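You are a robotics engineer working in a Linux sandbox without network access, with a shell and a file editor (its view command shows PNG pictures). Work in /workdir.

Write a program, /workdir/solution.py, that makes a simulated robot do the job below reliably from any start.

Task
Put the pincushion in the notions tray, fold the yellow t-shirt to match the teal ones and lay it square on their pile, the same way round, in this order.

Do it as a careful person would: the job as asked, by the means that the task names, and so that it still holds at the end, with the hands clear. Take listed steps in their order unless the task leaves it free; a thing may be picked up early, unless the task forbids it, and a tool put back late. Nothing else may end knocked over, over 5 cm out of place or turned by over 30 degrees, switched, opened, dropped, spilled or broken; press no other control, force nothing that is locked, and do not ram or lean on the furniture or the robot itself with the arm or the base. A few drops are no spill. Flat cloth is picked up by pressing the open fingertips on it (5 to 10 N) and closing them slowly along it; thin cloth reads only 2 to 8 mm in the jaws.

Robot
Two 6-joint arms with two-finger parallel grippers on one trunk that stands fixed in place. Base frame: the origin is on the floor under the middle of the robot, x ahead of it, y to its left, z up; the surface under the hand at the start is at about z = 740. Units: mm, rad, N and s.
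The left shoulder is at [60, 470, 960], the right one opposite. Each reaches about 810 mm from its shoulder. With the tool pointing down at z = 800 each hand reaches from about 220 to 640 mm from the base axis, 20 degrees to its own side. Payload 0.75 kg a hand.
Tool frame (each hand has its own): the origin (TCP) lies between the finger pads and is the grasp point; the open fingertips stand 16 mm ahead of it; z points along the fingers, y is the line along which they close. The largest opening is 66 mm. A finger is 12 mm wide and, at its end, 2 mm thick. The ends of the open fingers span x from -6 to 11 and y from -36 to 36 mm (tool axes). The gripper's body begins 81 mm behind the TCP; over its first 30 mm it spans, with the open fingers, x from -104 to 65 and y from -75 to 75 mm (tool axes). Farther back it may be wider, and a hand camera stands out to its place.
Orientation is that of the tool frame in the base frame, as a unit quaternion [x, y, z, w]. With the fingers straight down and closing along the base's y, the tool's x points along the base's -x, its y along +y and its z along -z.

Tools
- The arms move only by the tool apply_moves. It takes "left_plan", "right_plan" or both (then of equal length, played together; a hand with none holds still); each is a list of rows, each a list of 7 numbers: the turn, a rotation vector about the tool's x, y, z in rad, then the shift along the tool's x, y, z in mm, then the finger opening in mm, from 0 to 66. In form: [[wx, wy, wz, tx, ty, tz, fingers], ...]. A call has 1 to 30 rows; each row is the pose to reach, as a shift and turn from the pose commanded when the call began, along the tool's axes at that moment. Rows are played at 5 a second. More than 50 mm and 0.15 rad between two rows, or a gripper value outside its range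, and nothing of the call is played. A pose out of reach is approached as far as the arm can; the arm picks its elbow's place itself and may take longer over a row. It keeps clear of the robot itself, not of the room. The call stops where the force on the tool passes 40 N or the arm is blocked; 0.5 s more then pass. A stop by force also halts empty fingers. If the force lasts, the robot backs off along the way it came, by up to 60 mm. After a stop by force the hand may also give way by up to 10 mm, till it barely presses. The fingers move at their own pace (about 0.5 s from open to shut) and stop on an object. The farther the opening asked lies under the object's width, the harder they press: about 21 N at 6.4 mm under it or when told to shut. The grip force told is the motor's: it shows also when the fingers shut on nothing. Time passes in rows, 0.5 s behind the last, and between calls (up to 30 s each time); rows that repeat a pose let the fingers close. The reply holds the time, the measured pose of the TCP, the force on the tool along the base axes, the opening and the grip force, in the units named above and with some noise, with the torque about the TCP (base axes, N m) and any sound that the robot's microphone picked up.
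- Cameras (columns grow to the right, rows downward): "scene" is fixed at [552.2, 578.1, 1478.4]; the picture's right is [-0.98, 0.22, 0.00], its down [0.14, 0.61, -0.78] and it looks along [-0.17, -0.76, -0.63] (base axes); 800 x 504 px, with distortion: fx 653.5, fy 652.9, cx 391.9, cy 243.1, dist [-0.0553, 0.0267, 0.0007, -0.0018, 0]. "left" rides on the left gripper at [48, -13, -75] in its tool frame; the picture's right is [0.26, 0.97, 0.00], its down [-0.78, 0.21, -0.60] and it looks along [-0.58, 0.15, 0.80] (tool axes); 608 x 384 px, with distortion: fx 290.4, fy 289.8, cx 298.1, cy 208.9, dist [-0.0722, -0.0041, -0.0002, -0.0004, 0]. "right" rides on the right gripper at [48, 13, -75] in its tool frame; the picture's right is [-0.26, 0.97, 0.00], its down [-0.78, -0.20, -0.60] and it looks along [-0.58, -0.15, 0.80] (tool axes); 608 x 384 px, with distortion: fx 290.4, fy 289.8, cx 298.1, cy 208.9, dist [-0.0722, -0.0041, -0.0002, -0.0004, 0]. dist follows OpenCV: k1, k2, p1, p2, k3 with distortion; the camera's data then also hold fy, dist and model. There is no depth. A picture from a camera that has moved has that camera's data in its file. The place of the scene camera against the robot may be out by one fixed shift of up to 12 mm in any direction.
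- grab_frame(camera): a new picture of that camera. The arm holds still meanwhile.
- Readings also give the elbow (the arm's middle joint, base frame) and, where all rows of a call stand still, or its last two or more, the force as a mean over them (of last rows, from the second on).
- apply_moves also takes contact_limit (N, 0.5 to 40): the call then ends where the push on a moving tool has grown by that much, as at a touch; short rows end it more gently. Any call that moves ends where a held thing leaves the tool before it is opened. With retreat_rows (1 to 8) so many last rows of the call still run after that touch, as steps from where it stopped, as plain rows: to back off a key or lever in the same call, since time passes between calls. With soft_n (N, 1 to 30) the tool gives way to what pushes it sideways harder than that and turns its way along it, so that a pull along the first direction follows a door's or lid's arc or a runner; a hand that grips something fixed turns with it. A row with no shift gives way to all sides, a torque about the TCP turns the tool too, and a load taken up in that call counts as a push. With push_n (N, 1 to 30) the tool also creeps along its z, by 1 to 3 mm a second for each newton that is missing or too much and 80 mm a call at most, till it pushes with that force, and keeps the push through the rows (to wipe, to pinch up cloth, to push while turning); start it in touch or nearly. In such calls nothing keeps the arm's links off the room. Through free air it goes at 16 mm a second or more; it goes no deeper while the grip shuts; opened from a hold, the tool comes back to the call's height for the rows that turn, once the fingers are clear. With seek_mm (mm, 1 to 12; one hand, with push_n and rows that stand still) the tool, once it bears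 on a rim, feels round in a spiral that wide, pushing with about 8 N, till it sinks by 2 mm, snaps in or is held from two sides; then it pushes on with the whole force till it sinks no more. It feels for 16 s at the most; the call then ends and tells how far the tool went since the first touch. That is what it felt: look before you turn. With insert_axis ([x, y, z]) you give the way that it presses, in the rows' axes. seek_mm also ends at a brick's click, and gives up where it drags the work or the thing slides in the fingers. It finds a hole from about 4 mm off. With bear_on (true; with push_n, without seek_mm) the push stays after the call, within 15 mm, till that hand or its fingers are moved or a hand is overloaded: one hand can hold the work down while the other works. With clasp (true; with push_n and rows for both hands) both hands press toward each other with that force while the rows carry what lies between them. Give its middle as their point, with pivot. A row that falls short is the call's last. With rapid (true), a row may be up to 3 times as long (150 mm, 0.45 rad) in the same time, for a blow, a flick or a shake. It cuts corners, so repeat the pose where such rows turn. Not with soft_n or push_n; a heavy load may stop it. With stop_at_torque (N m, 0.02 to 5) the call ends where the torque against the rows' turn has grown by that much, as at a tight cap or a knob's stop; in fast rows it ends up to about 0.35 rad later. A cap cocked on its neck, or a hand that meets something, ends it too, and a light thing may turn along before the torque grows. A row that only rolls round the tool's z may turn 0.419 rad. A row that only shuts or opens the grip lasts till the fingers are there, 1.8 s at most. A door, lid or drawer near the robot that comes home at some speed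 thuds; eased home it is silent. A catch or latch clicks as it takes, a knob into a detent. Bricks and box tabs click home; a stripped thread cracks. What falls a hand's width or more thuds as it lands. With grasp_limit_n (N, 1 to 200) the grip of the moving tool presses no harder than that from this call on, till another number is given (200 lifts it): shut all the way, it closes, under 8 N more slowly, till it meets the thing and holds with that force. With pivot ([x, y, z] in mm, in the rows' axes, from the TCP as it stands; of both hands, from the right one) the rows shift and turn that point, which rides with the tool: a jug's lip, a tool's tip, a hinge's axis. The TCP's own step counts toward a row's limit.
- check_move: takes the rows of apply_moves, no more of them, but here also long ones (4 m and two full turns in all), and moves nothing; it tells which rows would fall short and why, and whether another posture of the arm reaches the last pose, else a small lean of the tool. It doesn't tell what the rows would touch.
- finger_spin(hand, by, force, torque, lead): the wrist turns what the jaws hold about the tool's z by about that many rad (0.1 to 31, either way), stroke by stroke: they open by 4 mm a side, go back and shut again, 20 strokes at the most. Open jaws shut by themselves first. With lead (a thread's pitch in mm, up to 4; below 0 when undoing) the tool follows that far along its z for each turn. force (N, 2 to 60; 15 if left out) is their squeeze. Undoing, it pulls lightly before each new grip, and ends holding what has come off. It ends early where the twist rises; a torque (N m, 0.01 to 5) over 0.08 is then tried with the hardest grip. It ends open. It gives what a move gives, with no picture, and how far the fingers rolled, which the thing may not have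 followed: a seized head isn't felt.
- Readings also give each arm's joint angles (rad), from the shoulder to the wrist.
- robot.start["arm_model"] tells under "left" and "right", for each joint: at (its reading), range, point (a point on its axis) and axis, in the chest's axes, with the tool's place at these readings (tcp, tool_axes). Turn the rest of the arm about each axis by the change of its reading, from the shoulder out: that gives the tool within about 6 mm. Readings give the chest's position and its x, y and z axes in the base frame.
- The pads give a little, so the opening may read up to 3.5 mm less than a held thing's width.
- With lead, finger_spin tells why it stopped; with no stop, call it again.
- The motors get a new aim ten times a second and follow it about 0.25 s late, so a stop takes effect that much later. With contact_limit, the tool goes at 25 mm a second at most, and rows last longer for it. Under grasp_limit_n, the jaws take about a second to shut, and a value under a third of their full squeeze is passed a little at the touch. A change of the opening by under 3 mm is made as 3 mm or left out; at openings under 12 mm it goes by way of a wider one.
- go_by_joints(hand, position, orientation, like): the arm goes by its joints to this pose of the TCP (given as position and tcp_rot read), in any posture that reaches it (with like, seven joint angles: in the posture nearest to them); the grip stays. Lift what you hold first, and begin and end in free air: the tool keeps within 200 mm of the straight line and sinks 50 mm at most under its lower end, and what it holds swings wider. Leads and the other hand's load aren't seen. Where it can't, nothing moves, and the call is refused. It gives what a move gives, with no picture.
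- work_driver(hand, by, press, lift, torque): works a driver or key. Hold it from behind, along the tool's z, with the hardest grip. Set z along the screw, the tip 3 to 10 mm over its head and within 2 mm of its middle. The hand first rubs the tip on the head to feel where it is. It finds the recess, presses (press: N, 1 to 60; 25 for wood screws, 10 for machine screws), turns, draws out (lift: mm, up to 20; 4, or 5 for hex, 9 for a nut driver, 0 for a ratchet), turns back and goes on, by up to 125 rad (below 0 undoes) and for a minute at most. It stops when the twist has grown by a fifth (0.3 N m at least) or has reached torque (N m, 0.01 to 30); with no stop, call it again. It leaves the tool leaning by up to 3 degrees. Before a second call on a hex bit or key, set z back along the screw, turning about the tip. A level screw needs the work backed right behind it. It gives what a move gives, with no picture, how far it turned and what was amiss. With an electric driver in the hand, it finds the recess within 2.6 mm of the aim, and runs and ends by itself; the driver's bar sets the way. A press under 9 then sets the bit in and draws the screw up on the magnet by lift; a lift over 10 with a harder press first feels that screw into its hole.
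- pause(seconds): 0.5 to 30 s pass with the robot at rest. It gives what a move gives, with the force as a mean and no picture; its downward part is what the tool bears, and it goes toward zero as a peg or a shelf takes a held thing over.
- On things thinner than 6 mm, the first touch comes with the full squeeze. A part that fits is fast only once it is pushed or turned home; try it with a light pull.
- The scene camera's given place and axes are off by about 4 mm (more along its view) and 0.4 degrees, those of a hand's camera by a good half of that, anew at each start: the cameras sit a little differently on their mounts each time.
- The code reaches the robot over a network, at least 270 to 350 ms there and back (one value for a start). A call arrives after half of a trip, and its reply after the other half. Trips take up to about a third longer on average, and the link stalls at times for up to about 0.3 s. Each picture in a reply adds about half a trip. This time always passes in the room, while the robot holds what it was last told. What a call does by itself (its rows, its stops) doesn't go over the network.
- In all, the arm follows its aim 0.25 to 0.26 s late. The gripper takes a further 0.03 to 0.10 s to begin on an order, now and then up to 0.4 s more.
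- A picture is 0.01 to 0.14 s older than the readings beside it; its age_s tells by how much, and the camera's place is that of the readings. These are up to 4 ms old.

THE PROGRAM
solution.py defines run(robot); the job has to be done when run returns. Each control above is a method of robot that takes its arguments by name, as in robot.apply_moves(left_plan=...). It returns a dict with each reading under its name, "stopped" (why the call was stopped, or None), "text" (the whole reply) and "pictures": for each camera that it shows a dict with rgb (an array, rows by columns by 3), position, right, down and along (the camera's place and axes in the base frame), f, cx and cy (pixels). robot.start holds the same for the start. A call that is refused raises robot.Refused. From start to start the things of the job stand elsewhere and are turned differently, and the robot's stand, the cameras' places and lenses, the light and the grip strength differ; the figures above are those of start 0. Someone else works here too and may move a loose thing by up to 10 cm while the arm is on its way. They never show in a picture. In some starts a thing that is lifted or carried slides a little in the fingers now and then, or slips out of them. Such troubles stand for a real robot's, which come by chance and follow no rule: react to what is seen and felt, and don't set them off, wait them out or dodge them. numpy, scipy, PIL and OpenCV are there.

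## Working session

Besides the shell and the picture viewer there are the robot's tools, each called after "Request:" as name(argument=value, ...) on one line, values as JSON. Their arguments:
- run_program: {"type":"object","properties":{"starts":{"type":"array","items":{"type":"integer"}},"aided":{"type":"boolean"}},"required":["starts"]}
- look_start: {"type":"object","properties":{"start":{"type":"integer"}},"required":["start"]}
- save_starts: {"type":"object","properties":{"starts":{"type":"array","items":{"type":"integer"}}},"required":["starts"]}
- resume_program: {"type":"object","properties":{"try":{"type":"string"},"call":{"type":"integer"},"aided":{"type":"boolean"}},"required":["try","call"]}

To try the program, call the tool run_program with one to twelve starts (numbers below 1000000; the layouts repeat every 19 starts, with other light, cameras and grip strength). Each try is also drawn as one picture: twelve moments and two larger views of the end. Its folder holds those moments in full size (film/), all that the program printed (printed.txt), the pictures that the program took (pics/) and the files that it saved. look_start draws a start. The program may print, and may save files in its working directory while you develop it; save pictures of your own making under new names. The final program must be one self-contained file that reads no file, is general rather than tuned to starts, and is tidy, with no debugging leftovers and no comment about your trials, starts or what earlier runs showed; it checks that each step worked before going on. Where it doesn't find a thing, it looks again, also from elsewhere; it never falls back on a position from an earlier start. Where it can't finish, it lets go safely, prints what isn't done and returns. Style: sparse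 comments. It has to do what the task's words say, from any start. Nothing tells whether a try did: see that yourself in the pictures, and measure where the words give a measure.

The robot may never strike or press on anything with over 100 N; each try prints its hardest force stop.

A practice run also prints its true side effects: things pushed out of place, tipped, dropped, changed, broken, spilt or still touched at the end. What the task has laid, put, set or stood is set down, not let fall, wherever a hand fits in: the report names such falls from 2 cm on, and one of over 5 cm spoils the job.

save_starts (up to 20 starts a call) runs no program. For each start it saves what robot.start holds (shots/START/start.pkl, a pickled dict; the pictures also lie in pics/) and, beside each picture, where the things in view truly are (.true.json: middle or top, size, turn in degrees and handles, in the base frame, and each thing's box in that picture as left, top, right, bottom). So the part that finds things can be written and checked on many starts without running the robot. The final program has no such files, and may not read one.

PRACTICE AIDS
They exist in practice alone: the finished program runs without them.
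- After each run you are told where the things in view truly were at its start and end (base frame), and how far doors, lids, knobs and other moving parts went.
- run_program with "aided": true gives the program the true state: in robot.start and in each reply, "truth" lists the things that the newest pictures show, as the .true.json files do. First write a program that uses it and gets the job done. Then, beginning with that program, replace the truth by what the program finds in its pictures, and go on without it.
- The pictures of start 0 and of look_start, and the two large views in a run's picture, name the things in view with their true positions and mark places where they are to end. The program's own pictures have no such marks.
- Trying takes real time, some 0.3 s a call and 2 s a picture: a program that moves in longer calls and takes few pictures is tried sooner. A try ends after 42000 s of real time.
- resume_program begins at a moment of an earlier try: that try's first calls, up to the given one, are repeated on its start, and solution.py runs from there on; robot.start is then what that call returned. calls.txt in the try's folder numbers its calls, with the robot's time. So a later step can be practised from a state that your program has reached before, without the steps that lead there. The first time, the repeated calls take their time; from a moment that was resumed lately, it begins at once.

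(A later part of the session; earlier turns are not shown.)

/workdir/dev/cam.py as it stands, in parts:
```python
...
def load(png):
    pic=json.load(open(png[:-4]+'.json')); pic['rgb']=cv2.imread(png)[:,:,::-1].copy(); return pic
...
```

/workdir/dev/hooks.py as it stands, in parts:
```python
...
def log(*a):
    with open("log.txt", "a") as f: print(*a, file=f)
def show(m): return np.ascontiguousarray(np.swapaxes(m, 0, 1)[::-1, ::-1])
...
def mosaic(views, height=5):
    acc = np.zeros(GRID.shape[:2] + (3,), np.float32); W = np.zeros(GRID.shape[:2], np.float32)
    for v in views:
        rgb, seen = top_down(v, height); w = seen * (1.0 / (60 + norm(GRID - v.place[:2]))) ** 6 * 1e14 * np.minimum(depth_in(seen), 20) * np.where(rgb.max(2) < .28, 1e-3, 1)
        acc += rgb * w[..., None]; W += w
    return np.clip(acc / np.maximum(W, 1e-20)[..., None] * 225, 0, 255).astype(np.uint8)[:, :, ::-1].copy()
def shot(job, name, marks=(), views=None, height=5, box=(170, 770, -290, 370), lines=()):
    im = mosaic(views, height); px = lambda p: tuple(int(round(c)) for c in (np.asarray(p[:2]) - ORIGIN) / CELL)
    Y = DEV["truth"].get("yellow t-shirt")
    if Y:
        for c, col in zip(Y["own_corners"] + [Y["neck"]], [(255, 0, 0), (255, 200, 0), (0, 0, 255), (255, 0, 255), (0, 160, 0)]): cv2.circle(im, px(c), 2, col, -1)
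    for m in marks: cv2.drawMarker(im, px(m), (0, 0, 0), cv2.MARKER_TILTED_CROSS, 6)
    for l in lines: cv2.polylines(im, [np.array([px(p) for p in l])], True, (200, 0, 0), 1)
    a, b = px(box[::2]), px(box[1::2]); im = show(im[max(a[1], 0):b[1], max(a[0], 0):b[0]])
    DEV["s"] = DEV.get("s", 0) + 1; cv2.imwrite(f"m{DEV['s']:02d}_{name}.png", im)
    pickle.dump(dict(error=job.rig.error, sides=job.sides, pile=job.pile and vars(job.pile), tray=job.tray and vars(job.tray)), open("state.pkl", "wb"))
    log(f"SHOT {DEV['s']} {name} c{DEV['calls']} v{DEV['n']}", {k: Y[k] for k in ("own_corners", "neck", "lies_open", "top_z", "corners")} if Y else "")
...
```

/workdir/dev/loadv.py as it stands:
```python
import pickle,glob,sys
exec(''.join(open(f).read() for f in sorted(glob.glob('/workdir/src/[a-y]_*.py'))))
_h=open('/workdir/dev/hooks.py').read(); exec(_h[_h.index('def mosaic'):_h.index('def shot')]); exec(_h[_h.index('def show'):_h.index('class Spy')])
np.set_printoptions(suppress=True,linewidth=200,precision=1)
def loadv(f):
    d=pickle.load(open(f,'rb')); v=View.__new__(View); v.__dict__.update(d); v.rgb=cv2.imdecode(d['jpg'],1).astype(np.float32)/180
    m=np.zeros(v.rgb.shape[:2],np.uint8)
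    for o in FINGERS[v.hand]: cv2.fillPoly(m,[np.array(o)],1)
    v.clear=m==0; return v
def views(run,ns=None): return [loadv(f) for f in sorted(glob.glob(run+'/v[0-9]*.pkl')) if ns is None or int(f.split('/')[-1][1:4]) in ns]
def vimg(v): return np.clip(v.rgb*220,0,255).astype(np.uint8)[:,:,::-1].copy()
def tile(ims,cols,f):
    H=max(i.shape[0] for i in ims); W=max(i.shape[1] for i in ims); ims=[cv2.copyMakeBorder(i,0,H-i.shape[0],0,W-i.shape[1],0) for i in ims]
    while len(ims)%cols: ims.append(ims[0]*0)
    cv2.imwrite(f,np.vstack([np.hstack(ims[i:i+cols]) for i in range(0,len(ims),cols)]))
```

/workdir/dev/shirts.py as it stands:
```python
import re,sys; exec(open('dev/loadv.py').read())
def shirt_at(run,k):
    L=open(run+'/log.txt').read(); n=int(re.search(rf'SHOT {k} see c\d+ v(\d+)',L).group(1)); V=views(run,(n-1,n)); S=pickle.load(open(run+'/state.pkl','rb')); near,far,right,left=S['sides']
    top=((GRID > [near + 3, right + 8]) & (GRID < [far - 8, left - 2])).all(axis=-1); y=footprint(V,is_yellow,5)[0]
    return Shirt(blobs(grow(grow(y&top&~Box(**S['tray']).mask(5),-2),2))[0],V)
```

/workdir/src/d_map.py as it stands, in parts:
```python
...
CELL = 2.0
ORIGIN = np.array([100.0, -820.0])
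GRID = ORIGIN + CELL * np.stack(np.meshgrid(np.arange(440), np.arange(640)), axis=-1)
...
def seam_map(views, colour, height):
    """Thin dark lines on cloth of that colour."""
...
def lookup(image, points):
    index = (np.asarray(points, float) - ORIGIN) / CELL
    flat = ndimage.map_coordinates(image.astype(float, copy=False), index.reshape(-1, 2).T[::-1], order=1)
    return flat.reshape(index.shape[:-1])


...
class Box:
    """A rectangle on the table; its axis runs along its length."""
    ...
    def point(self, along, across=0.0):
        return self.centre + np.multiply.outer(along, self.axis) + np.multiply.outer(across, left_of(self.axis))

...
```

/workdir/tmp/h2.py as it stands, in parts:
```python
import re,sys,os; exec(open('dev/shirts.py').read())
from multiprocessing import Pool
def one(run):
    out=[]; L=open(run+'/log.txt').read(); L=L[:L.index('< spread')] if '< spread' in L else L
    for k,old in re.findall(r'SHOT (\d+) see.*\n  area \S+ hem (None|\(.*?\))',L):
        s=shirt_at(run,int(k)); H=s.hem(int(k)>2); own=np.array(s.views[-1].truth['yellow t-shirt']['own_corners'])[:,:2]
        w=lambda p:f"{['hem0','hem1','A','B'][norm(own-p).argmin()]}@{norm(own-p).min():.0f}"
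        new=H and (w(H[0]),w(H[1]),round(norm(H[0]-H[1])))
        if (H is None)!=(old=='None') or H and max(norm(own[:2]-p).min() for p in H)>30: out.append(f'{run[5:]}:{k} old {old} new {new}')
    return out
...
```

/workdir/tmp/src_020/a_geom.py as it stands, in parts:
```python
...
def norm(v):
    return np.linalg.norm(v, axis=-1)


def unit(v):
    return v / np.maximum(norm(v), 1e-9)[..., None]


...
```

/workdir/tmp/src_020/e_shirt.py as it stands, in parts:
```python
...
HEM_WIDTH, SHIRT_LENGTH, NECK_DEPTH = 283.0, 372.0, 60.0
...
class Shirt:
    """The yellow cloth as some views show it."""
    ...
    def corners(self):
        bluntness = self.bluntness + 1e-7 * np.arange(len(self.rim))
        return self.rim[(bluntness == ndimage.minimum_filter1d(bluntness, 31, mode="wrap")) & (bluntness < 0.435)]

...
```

View /workdir/tmp/a.png

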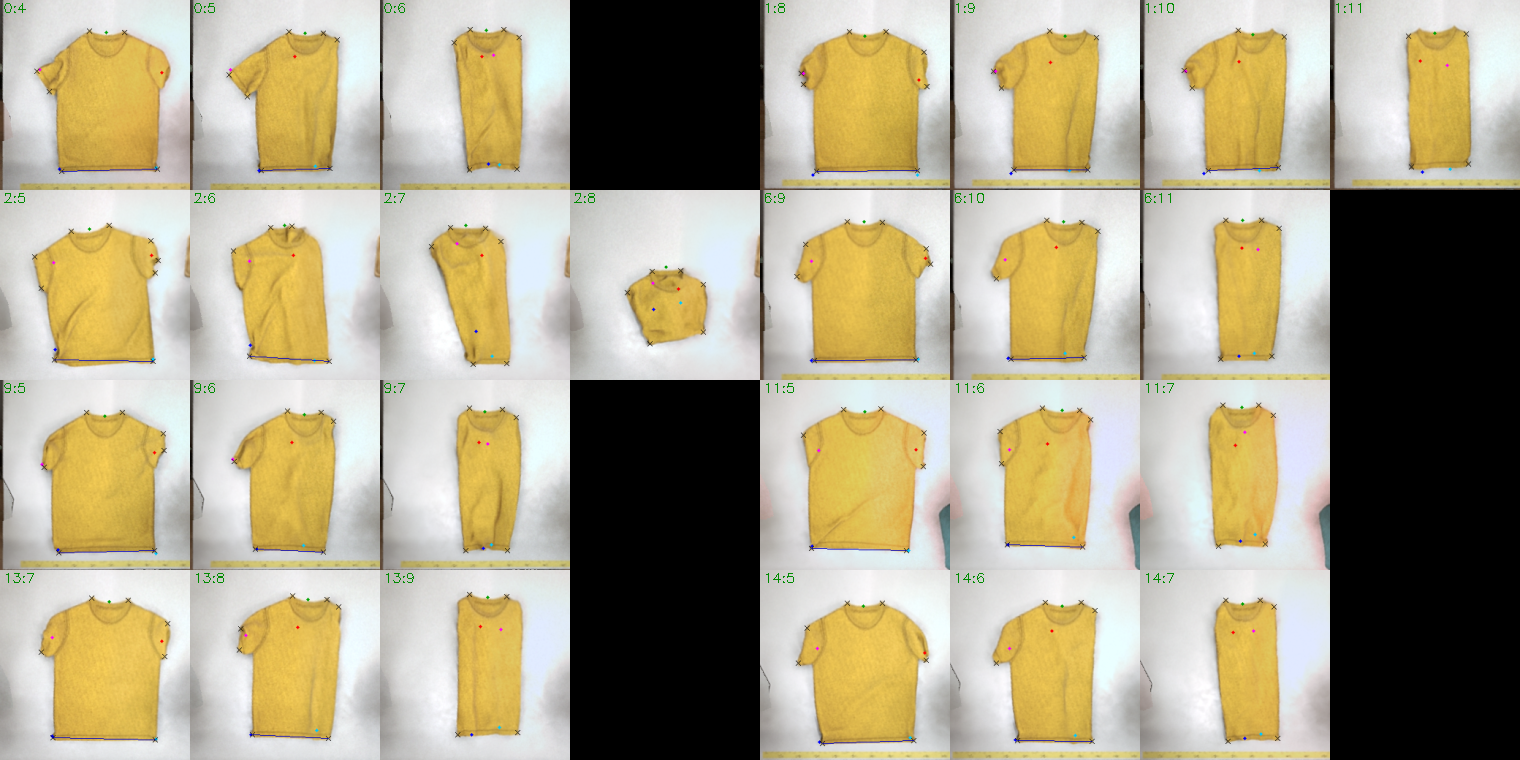

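```bash
cd /workdir && ls runs | sed 's/_start.*//' | sort | uniq -c | tail -12; cat > dev/dataset.py <<'E'
import re,sys,os; exec(open('dev/shirts.py').read())
D=pickle.load(open('tmp/ds.pkl','rb')) if os.path.exists('tmp/ds.pkl') else {}
for run in sorted(sum((glob.glob(f'runs/{r}_start*') for r in sys.argv[1:]),[])):
    if not os.path.exists(run+'/log.txt'): continue
    L=open(run+'/log.txt').read(); end=L.find('< spread'); end=len(L) if end<0 else end; prev=0
    for m in re.finditer(r'SHOT (\d+) see c\d+ v(\d+) (\{.*\})',L[:end]):
        k=int(m.group(1)); before=re.findall(r'> (string_out|shake_out)',L[prev:m.start()]); pin=re.findall(r'PINCH (.*)',L[prev:m.start()]); prev=m.end()
        if (run,k) in D: continue
        try: S=shirt_at(run,k)
        except Exception as e: print(run,k,e); continue
        T=eval(m.group(3)); x=np.s_[240:600,20:360]
        D[run,k]=dict(mask=np.packbits(S.mask),seams=seam_map(S.views,is_yellow,3)[x].astype(np.float16),rgb=mosaic(S.views)[x],T=T,before=before[-1:],pin=pin[-1:],last=end<len(L) and 'SHOT' not in L[m.end():end])
pickle.dump(D,open('tmp/ds.pkl','wb')); print(len(D))
E
time python3 dev/dataset.py 016 017 018 019 020 022 2>&1 | tail -5
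```

```text
      1 011
      1 012
      1 013
      1 014
      1 015
      1 016
      1 017
     12 018
     12 019
     12 020
      6 021
     12 022
314
real	1m0.361s
user	0m54.811s
sys	0m9.920s
```

```bash
cd /workdir && cat > dev/ds.py <<'E'
exec(open('dev/loadv.py').read())
D=pickle.load(open('tmp/ds.pkl','rb')); X=np.s_[240:600,20:360]
_cur={}
def seam_map(v,c,h): return _cur['s']
def get(key):
    d=D[key]; m=np.unpackbits(d['mask']).reshape(GRID.shape[:2])>0; s=np.zeros(GRID.shape[:2],np.float32); s[X]=d['seams']; _cur['s']=s
    return Shirt(m,[]),d,s
def pic(key,lines=(),marks=(),text='',S=200):
    d=D[key]; im=np.zeros(GRID.shape[:2]+(3,),np.uint8); im[X]=d['rgb']; px=lambda p:tuple(int(round(c)) for c in (np.asarray(p[:2])-ORIGIN)/CELL)
    for c,col in zip(d['T']['own_corners'],[(255,0,0),(255,200,0),(0,0,255),(255,0,255)]): cv2.circle(im,px(c),3,col,-1)
    for l in lines: cv2.line(im,px(l[0]),px(l[1]),(200,0,0),1)
    for m in marks: cv2.drawMarker(im,px(m),(0,0,0),cv2.MARKER_TILTED_CROSS,7)
    im=cv2.resize(show(im[285:575,45:315]),(S,S),interpolation=cv2.INTER_AREA); cv2.putText(im,f"{key[0][6:8]}/{key[0][14:]}:{key[1]}",(2,11),0,.4,(0,120,0),1); cv2.putText(im,text,(2,S-4),0,.4,(0,0,200),1); return im
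E
cat > tmp/h1.py <<'E'
exec(open('dev/ds.py').read())
rows=[]
for key in D:
    S,d,seams=get(key); H=np.array(d['T']['own_corners'])[:2,:2]
    for a,b in permutations(S.corners(),2):
        edge,length=Box((a+b)/2,unit(b-a)),norm(b-a)
        if not .55*HEM_WIDTH<length<1.1*HEM_WIDTH: continue
        along=length*np.linspace(-.42,.42,30); bulge=lookup(S.depth,edge.point(along))
        behind=lookup(S.mask,edge.point(along[:,None],np.arange(25,80,10))).mean()
        beside=lookup(S.mask,edge.point(np.array([[-1],[1]])*(length/2+45),np.arange(0,50,10))).mean()
        if behind<.85 or bulge.min()<-32 or bulge.max()>48: continue
        st=lookup(seams,edge.point(along[:,None],np.arange(7,17,2)-bulge[:,None])).max(axis=1)
        deep=lookup(seams,edge.point(along[:,None],np.arange(22,62,2)-bulge[:,None])).max(axis=1)
        err=min(max(norm(a-H[0]),norm(b-H[1])),max(norm(a-H[1]),norm(b-H[0])))
        rough=np.abs(np.polyval(np.polyfit(along,bulge,2),along)-bulge).max()
        rows.append(dict(key=key,a=a,b=b,err=err,length=length,bmin=bulge.min(),bmax=bulge.max(),behind=behind,beside=beside,s50=np.median(st),s20=np.percentile(st,20),deep=np.percentile(deep,70),rough=rough,ay=edge.axis[1],before=d['before']))
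pickle.dump(rows,open('tmp/hems.pkl','wb')); print(len(rows),sum(r['err']<40 for r in rows))
E
python3 tmp/h1.py; cat > tmp/h2.py <<'E'
import pickle,numpy as np
np.set_printoptions(suppress=True,linewidth=200,precision=3)
R=pickle.load(open('tmp/hems.pkl','rb')); F={k:np.array([r[k] for r in R]) for k in R[0] if k not in('key','a','b','before')}; pos=F['err']<45; neg=F['err']>90
for k in F: print(k.ljust(7),np.percentile(F[k][pos],[0,3,10,50,90,97,100]),np.percentile(F[k][neg],[0,10,50,90,97,100]))
lo=(F['ay']<-.97); cur=(F['length']>283*np.where(lo,.62,.78))&(F['length']<300)&(F['bmin']>-24)&(F['bmax']<np.where(lo,38,24))&(F['behind']>.93)&(F['beside']<.15)&(F['s50']>.027)
print('cur',(cur&pos).sum(),pos.sum(),(cur&neg).sum(),(cur&~pos&~neg).sum())
for i in np.nonzero(cur&neg)[0]: print(R[i]['key'],{k:round(float(F[k][i]),3) for k in F})
E
python3 tmp/h2.py
```

```text
1358 142
err     [ 3.606  4.53   6.    12.806 30.917 39.841 44.777] [ 90.609 145.476 275.069 386.397 400.854 426.307]
length  [159.261 183.613 226.041 264.03  280.029 282.113 287.388] [156.013 172.627 214.504 284.792 300.55  311.178]
bmin    [-31.684 -16.524  -6.13    2.16    6.473   9.888  13.276] [-31.997 -28.339  -5.335   5.425   8.82   16.98 ]
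bmax    [-3.232 -0.386  3.433  8.753 20.568 29.804 44.749] [-12.24   -2.006  19.388  41.978  46.214  47.973]
behind  [0.859 0.956 1.    1.    1.    1.    1.   ] [0.85  0.921 0.989 1.    1.    1.   ]
beside  [0. 0. 0. 0. 0. 0. 0.] [0.  0.  0.  0.5 0.5 0.8]
s50     [0.012 0.023 0.032 0.052 0.063 0.07  0.079] [0.    0.003 0.013 0.036 0.048 0.154]
s20     [0.    0.004 0.009 0.043 0.053 0.058 0.065] [0.    0.    0.001 0.01  0.019 0.054]
deep    [0.014 0.017 0.019 0.026 0.103 0.252 0.284] [0.014 0.023 0.056 0.116 0.183 0.262]
rough   [ 0.     0.972  1.188  2.143  6.014 12.809 18.396] [ 0.     2.792  7.549 13.778 17.688 27.736]
ay      [-1.    -1.    -1.    -0.999 -0.041  0.793  0.988] [-1.    -0.944 -0.065  0.968  0.998  1.   ]
cur 126 147 14 9
('runs/019_start12', 5) {'err': 370.308, 'length': 222.8, 'bmin': -4.303, 'bmax': 23.488, 'behind': 1.0, 'beside': 0.0, 's50': 0.029, 's20': 0.001, 'deep': 0.065, 'rough': 4.917, 'ay': 0.961}
('runs/020_start17', 3) {'err': 278.18, 'length': 201.613, 'bmin': -0.08, 'bmax': 11.518, 'behind': 1.0, 'beside': 0.0, 's50': 0.029, 's20': 0.009, 'deep': 0.035, 'rough': 2.302, 'ay': -0.982}
('runs/020_start17', 4) {'err': 361.796, 'length': 218.083, 'bmin': 6.861, 'bmax': 13.963, 'behind': 0.979, 'beside': 0.0, 's50': 0.032, 's20': 0.006, 'deep': 0.129, 'rough': 3.918, 'ay': -0.981}
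('runs/020_start4', 3) {'err': 346.808, 'length': 226.636, 'bmin': -20.675, 'bmax': 16.905, 'behind': 0.943, 'beside': 0.029, 's50': 0.031, 's20': 0.0, 'deep': 0.143, 'rough': 15.547, 'ay': -0.397}
('runs/020_start4', 5) {'err': 354.171, 'length': 243.614, 'bmin': -5.935, 'bmax': 17.706, 'behind': 0.983, 'beside': 0.0, 's50': 0.036, 's20': 0.004, 'deep': 0.083, 'rough': 7.19, 'ay': -0.115}
('runs/022_start1', 4) {'err': 101.71, 'length': 256.944, 'bmin': -20.215, 'bmax': -4.839, 'behind': 1.0, 'beside': 0.0, 's50': 0.032, 's20': 0.007, 'deep': 0.051, 'rough': 4.045, 'ay': 0.996}
('runs/022_start12', 2) {'err': 254.018, 'length': 253.842, 'bmin': -22.179, 'bmax': 5.611, 'behind': 0.995, 'beside': 0.0, 's50': 0.041, 's20': 0.014, 'deep': 0.05, 'rough': 11.814, 'ay': 0.961}
('runs/022_start3', 4) {'err': 287.656, 'length': 283.132, 'bmin': -10.785, 'bmax': 15.186, 'behind': 0.941, 'beside': 0.0, 's50': 0.029, 's20': 0.003, 'deep': 0.041, 'rough': 10.875, 'ay': -0.148}
('runs/022_start3', 5) {'err': 279.002, 'length': 280.0, 'bmin': -6.0, 'bmax': 21.627, 'behind': 0.989, 'beside': 0.0, 's50': 0.071, 's20': 0.045, 'deep': 0.026, 'rough': 12.693, 'ay': -1.0}
('runs/022_start3', 6) {'err': 299.167, 'length': 296.027, 'bmin': -22.772, 'bmax': 15.364, 'behind': 0.999, 'beside': 0.0, 's50': 0.064, 's20': 0.029, 'deep': 0.037, 'rough': 9.785, 'ay': -1.0}
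('runs/022_start4', 3) {'err': 287.084, 'length': 204.362, 'bmin': -0.72, 'bmax': 13.745, 'behind': 0.999, 'beside': 0.0, 's50': 0.038, 's20': 0.008, 'deep': 0.047, 'rough': 2.419, 'ay': -0.979}
('runs/022_start4', 4) {'err': 369.899, 'length': 261.396, 'bmin': -10.258, 'bmax': 21.532, 'behind': 0.96, 'beside': 0.0, 's50': 0.039, 's20': 0.014, 'deep': 0.115, 'rough': 7.247, 'ay': -0.987}
('runs/022_start4', 4) {'err': 392.46, 'length': 192.26, 'bmin': 1.814, 'bmax': 11.117, 'behind': 0.994, 'beside': 0.1, 's50': 0.035, 's20': 0.013, 'deep': 0.13, 'rough': 2.279, 'ay': -0.999}
('runs/022_start8', 3) {'err': 254.892, 'length': 202.0, 'bmin': -2.189, 'bmax': 7.375, 'behind': 1.0, 'beside': 0.006, 's50': 0.04, 's20': 0.004, 'deep': 0.028, 'rough': 1.272, 'ay': -0.98}
```

```bash
cd /workdir; wc -l src/*.py dev/*.py; cat src/a_geom.py src/b_view.py
```

```text
   140 src/a_geom.py
   167 src/b_view.py
   147 src/c_rig.py
   166 src/d_map.py
   132 src/e_shirt.py
   431 src/f_job.py
    39 dev/calib1.py
    86 dev/calib2.py
    24 dev/cam.py
    11 dev/close.py
    17 dev/crop.py
    13 dev/dataset.py
    60 dev/design.py
    28 dev/design2.py
    13 dev/ds.py
    20 dev/e1.py
    32 dev/e2.py
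    46 dev/e3.py
    12 dev/ends.py
    53 dev/fake.py
    14 dev/folds.py
   107 dev/hooks.py
    18 dev/kin.py
    20 dev/layouts.py
   129 dev/lib0.py
    15 dev/loadv.py
    10 dev/mont.py
    11 dev/res.py
    11 dev/rows.py
    22 dev/servo.py
    27 dev/servo2.py
    15 dev/sheet.py
     5 dev/shirts.py
    48 dev/sim2.py
     9 dev/stacks.py
     8 dev/state.py
    13 dev/stg.py
    19 dev/t1.py
    28 dev/tcal.py
    20 dev/tcol.py
    16 dev/tmap.py
    90 dev/x1.py
    26 dev/x2.py
    41 dev/x3.py
    48 dev/x4.py
    14 dev/x5.py
    36 dev/x6.py
    18 dev/y1.py
    59 dev/y2.py
    16 dev/y3.py
    16 dev/y4.py
    10 dev/y5.py
    49 dev/y6.py
  2625 total
"""Pincushion into the tray, then spread, fold and stack the yellow t-shirt."""
from itertools import permutations

import cv2
import numpy as np
from scipy import ndimage, optimize
from scipy.spatial.transform import Rotation

HANDS = ("left", "right")
SIGN = {"left": 1.0, "right": -1.0}
SHOULDER = {hand: np.array([60.0, 470.0 * SIGN[hand], 960.0]) for hand in HANDS}
UPPER_ARM, FOREARM, WRIST = 305.85, 300.0, 199.75
FINGERTIP = 16.0
GRIPPER_CORNERS = np.array([(x, y, -81 - FINGERTIP) for x, y in ((65, 25), (65, -25), (15, 75), (15, -75),
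                                                                 (-104, 45), (-104, -45))])
OPEN = 66.0
TABLE = 740.0
UP = np.array([0.0, 0.0, 1.0])


class Failed(Exception):
    """A step can't be done."""


# ---------------------------------------------------------------- geometry

def norm(v):
    return np.linalg.norm(v, axis=-1)


def unit(v):
    return v / np.maximum(norm(v), 1e-9)[..., None]


def dot(a, b):
    return (a * b).sum(axis=-1)


def turn(rotvec):
    return Rotation.from_rotvec(rotvec).as_matrix()


def rotvec(R):
    return Rotation.from_matrix(R).as_rotvec()


def heading(v):
    return float(np.degrees(np.arctan2(v[1], v[0])))


def toward(degrees):
    return np.array([np.cos(np.radians(degrees)), np.sin(np.radians(degrees))])


def wrap(degrees, period=360.0):
    return (degrees + period / 2) % period - period / 2


def left_of(v):
    return np.array([-v[1], v[0]])


def at(xy, height=0.0):
    return np.array([xy[0], xy[1], TABLE + height])


def tool(yaw, lean=(0.0, 0.0)):
    """Fingers down with the camera facing yaw, then their tips swung along the vector lean (degrees)."""
    lean = np.radians(lean)
    swing = np.stack([lean[..., 1], -lean[..., 0], 0 * lean[..., 0]], axis=-1)
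    return turn(swing) @ turn(np.radians(yaw) * UP) @ np.diag([-1.0, 1.0, -1.0])


def outward(hand, point):
    return unit(np.asarray(point)[:2] - SHOULDER[hand][:2])


def joint_lines(hand, p, R):
    """Directions of the six joint axes at a tool pose, and a point on each."""
    wrist = p - WRIST * R[..., 2]
    shoulder = SHOULDER[hand] + 0 * wrist
    span = norm(wrist - shoulder)[..., None]
    ahead = unit(wrist - shoulder)
    side = unit(np.cross(UP, ahead))
    cos_bend = np.clip((span ** 2 + UPPER_ARM ** 2 - FOREARM ** 2) / (2 * span * UPPER_ARM), -1, 1)
    elbow = shoulder + UPPER_ARM * (cos_bend * ahead + np.sqrt(1 - cos_bend ** 2) * np.cross(ahead, side))
    forearm = unit(wrist - elbow)
    axes = [UP + 0 * side, side, side, forearm, unit(np.cross(forearm, R[..., 2])), R[..., 2]]
    return np.array(axes), np.array([shoulder, shoulder, elbow, wrist, wrist, wrist])


def joint_shift(lines, offsets):
    """The rigid motion (Q, t) of the tool when the joints turn by the offsets."""
    Q, t = np.eye(3), np.zeros(3)
    for step, point in zip(turn(lines[0] * offsets[:, None]), lines[1]):
        Q, t = Q @ step, t + Q @ (point - step @ point)
    return Q, t


def joint_steps(hand, start, end):
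    """The joints' turns in degrees between two nearby tool poses."""
    axes, points = joint_lines(hand, *end)
    jacobian = np.vstack([np.cross(axes, end[0] - points).T, axes.T])
    return np.degrees(np.linalg.lstsq(jacobian, np.r_[end[0] - start[0], rotvec(end[1] @ start[1].T)], rcond=None)[0])


def joint_lag(hand, p, R, sense):
    """How far weight and friction leave the joints off their command, when they last moved in that sense."""
    axes, points = joint_lines(hand, p, R)
    load = dot(np.cross(UP, points[3] + 50 * R[:, 2] - points), axes) / 300
    sag = np.array([0, -0.27, 0.28, 0, 0, 0]) + np.array([0, 0.9, 0.27, 3.6, 1.9, 0]) * load
    friction = np.array([0.25, 0.47 * abs(load[1]), 0.58, 0.17, 0.2, 0.37])
    return np.radians(sag - friction * sense)


def gripper_corners(tip, R):
    return tip + np.swapaxes(R @ GRIPPER_CORNERS.T, -1, -2)


def reachable(hand, tip, R):
    """Whether the fingertips get there well inside the joint limits, clear of table and base plate."""
    axes, points = joint_lines(hand, tip - FINGERTIP * R[..., 2], R)
    span = norm(points[3] - points[0])
    pitch = np.arccos(np.clip(dot(axes[3], axes[5]), -1, 1))
    roll = np.degrees(np.arctan2(dot(np.cross(axes[4], R[..., 1]), axes[5]), dot(axes[4], R[..., 1])))
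    upright = wrap(heading(outward(hand, tip)) - np.degrees(np.arctan2(-R[..., 1, 0], -R[..., 0, 0])))
    corners = gripper_corners(tip, R)
    clear = (corners[..., 2] > TABLE + 4) & ((corners[..., 0] > 188) | (corners[..., 2] > 888))
    return ((span > 170) & (span < 590) & (pitch > 0.25) & (pitch < 2.08) & clear.all(axis=-1)
            & (dot(axes[4], axes[1]) > 0.1) & (np.abs(upright + wrap(roll - upright)) < 165))


def least_lean(hand, tip, yaw, lean, direction):
    """The lean, changed as little as possible along direction so that the arm reaches; else None."""
    extra = np.array(sorted(range(-30, 95), key=abs), float)
    leans = lean + extra[:, None] * direction
    good = reachable(hand, tip, tool(yaw, leans))
    return leans[np.argmax(good)] if good.any() else None


# ---------------------------------------------------------------- pictures

# Where the open fingers stand in a hand camera's picture, with a margin.
FINGERS = {
    "left": [[(0, 132), (130, 114), (219, 110), (220, 156), (104, 384), (0, 384)],
             [(386, 158), (402, 156), (608, 256), (608, 384), (410, 384), (381, 196)]],
    "right": [[(608, 122), (470, 106), (382, 103), (381, 150), (503, 384), (608, 384)],
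              [(215, 152), (199, 150), (0, 256), (0, 384), (190, 384), (220, 190)]],
}


class View:
    """A hand camera's picture, white-balanced on the table top."""

    def __init__(self, hand, picture, p, R):
        self.hand, self.R = hand, R
        self.lines = joint_lines(hand, p, R)
        self.read_place = np.array(picture["position"], float)
        self.read_axes = np.array([picture[k] for k in ("right", "down", "along")], float).T
        self.place, self.axes = self.read_place, self.read_axes
        self.K = np.array([[picture["f"], 0, picture["cx"]],
                           [0, picture.get("fy", picture["f"]), picture["cy"]], [0, 0, 1]])
        self.dist = np.array(picture.get("dist", np.zeros(5)), float)
        rgb = np.asarray(picture["rgb"], np.float32)
        fingers = np.zeros(rgb.shape[:2], np.uint8)
        for outline in FINGERS[hand]:
            cv2.fillPoly(fingers, [np.array(outline)], 1)
        self.clear = fingers == 0
        pixels = cv2.blur(rgb, (5, 5))[self.clear][::7]
        least = pixels.min(axis=1)
        white = pixels[least >= 0.85 * np.percentile(least, 97)]
        self.rgb = rgb / np.maximum(np.median(white, axis=0), 1)

    def correct(self, error):
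        """Place the camera by an arm's errors: six joint offsets, the mount's turn and shift."""
        Q, t = joint_shift(self.lines, error[:6])
        self.axes = Q @ turn(self.R @ error[6:9]) @ self.read_axes
        self.place = Q @ (self.read_place + self.R @ error[9:12]) + t
        return self

    def project(self, points):
        q = (np.asarray(points, float) - self.place) @ self.axes
        x, y = (q[..., i] / np.maximum(q[..., 2], 1e-6) for i in (0, 1))
        k1, k2, p1, p2, _ = self.dist
        r2 = np.minimum(x * x + y * y, 2.5)
        gain = 1 + k1 * r2 + k2 * r2 * r2
        u = x * gain + 2 * p1 * x * y + p2 * (r2 + 2 * x * x)
        v = y * gain + 2 * p2 * x * y + p1 * (r2 + 2 * y * y)
        uv = np.stack([u, v], axis=-1) * np.diag(self.K)[:2] + self.K[:2, 2]
        return np.where(r2[..., None] < 2.5, uv, -100.0)

    def rays(self, pixels):
        pixels = np.array(pixels, float).reshape(-1, 1, 2)
        xy = cv2.undistortPointsIter(pixels, self.K, self.dist, None, None, (3, 30, 1e-8))[:, 0]
        return np.column_stack([xy, np.ones(len(xy))])

    def ground(self, rays, height=0.0):
        rays = rays @ self.axes.T
        reach = (self.place[2] - TABLE - height) / np.maximum(-rays[..., 2:], 1e-3)
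        return self.place[:2] + rays[..., :2] * reach

    def table_borders(self):
        """Straight borders of the white top, as pairs of rays with the top on their left."""
        rgb = cv2.undistort(self.rgb, self.K, self.dist)
        clear = cv2.undistort(self.clear.astype(np.float32), self.K, self.dist) > 0.99
        soft = cv2.blur(rgb, (3, 3))
        white = (soft.min(axis=2) > 0.78 * soft.max(axis=2)) & (soft.min(axis=2) > 0.35) & clear
        blue = np.clip(200 * rgb[..., 2], 0, 255).astype(np.uint8)
        found = cv2.createLineSegmentDetector().detect(blue)[0]
        borders = []
        for a, b in ([] if found is None else found.reshape(-1, 2, 2).astype(float)):
            if norm(b - a) < 35:
                continue
            along, normal = np.linspace(a, b, 12), left_of(unit(b - a))

            def beside(image, offset):
                return ndimage.map_coordinates(image, (along + offset * normal).T[::-1], order=0).mean()

            if beside(blue, 3) > beside(blue, -3):
                a, b, normal = b, a, -normal
            if min(beside(white, -4), beside(white, -10)) > 0.7 and beside(clear, 3) > 0.7:
                borders.append((np.array([a, b]) - self.K[:2, 2]) / np.diag(self.K)[:2])
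        return np.concatenate([np.reshape(borders, (-1, 2, 2)), np.ones((len(borders), 2, 1))], axis=2)


# ---------------------------------------------------------------- calibration

ERROR_SPREAD = np.r_[np.radians([2, 0.7, 0.7, 4, 3, 3]), np.radians([0.25] * 3), [1.5] * 3]
SIDE_AXIS = np.array([0, 0, 1, 1])
SIDE_SIGN = np.array([-1.0, 1.0, -1.0, 1.0])


def calibrate(views):
    """Fit both arms' errors so that all views show the same rectangular table top.

    Returns the errors, the top's sides (near, far, right, left) and the pixels of border that agree."""
    borders = [view.table_borders() for view in views]
    lengths = [norm(b[:, 1] - b[:, 0]) * view.K[0, 0] for view, b in zip(views, borders)]

    def place(x):
        errors = dict(zip(HANDS, x[:24].reshape(2, 12) * ERROR_SPREAD))
        for view in views:
            view.correct(errors[view.hand])
        return errors

    def classify():
        kinds, offsets = [], []
        for view, b in zip(views, borders):
            ends = view.ground(b)
            run = ends[:, 1] - ends[:, 0]
            bearing = np.degrees(np.arctan2(-run[:, 0], run[:, 1]))
            off = np.abs(wrap(bearing[:, None] - np.array([180, 0, -90, 90])))
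            kind = off.argmin(axis=1)
            offsets.append(ends.mean(axis=1)[np.arange(len(b)), SIDE_AXIS[kind]])
            kinds.append(np.where(off.min(axis=1) < 16, kind, -1))
        return kinds, offsets

    def misses(x, kinds, directions_only):
        place(x)
        out = []
        for view, b, kind in zip(views, borders, kinds):
            rays = b @ view.axes.T / norm(b)[..., None]
            axis, row = SIDE_AXIS[kind], np.arange(len(b))
            if directions_only:
                miss = np.cross(rays[:, 0], rays[:, 1])[row, 1 - axis][:, None] * [0.5, -0.5]
            else:
                normal = np.zeros((len(b), 3))
                normal[row, axis] = view.place[2] - TABLE
                normal[:, 2] = x[24 + kind] - view.place[axis]
                miss = np.einsum("nkj,nj->nk", rays, normal / norm(normal)[:, None])
            out.append(np.where(kind[:, None] >= 0, miss * view.K[0, 0], 100.0))
        return np.concatenate(out)

    def refine(x, kinds, directions_only, tolerance):
        for _ in range(3):
            miss = misses(x, kinds, directions_only)
            trust = 1 / (1 + (miss ** 2).mean(axis=1) / tolerance ** 2)
            weight = trust * np.sqrt(np.concatenate(lengths) / 100) / max(tolerance, 0.6)

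            def cost(y):
                return np.r_[(misses(y, kinds, directions_only) * weight[:, None]).ravel(), y[:24]]

            now = cost(x)
            J = np.array([cost(x + step) - now for step in 1e-3 * np.eye(28)]).T / 1e-3
            x = x - np.linalg.solve(J.T @ J + 1e-6 * np.eye(28), J.T @ now)
        return x

    x = np.zeros(28)
    place(x)
    for tolerance in (6, 3, 1.5):
        x = refine(x, classify()[0], True, tolerance)
    kinds, offsets = classify()
    kind, offset, length = map(np.concatenate, (kinds, offsets, lengths))
    for side in range(4):
        out, weight = SIDE_SIGN[side] * offset[kind == side], length[kind == side]
        if not len(out):
            return None
        support = (np.abs(out[:, None] - out) < 30) @ weight
        outermost = out[support > 0.3 * support.max()].max()
        x[24 + side] = SIDE_SIGN[side] * out[np.argmax(support * (out > outermost - 80))]
    for tolerance in (12, 6, 3, 1.5, 0.8):
        x = refine(x, classify()[0], False, tolerance)
    good = np.abs(misses(x, classify()[0], False)).max(axis=1) < 1.5
    owner = np.concatenate([[view.hand] * len(b) for view, b in zip(views, borders)])
    return place(x), x[24:], min(length[good & (owner == hand)].sum() for hand in HANDS)
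```

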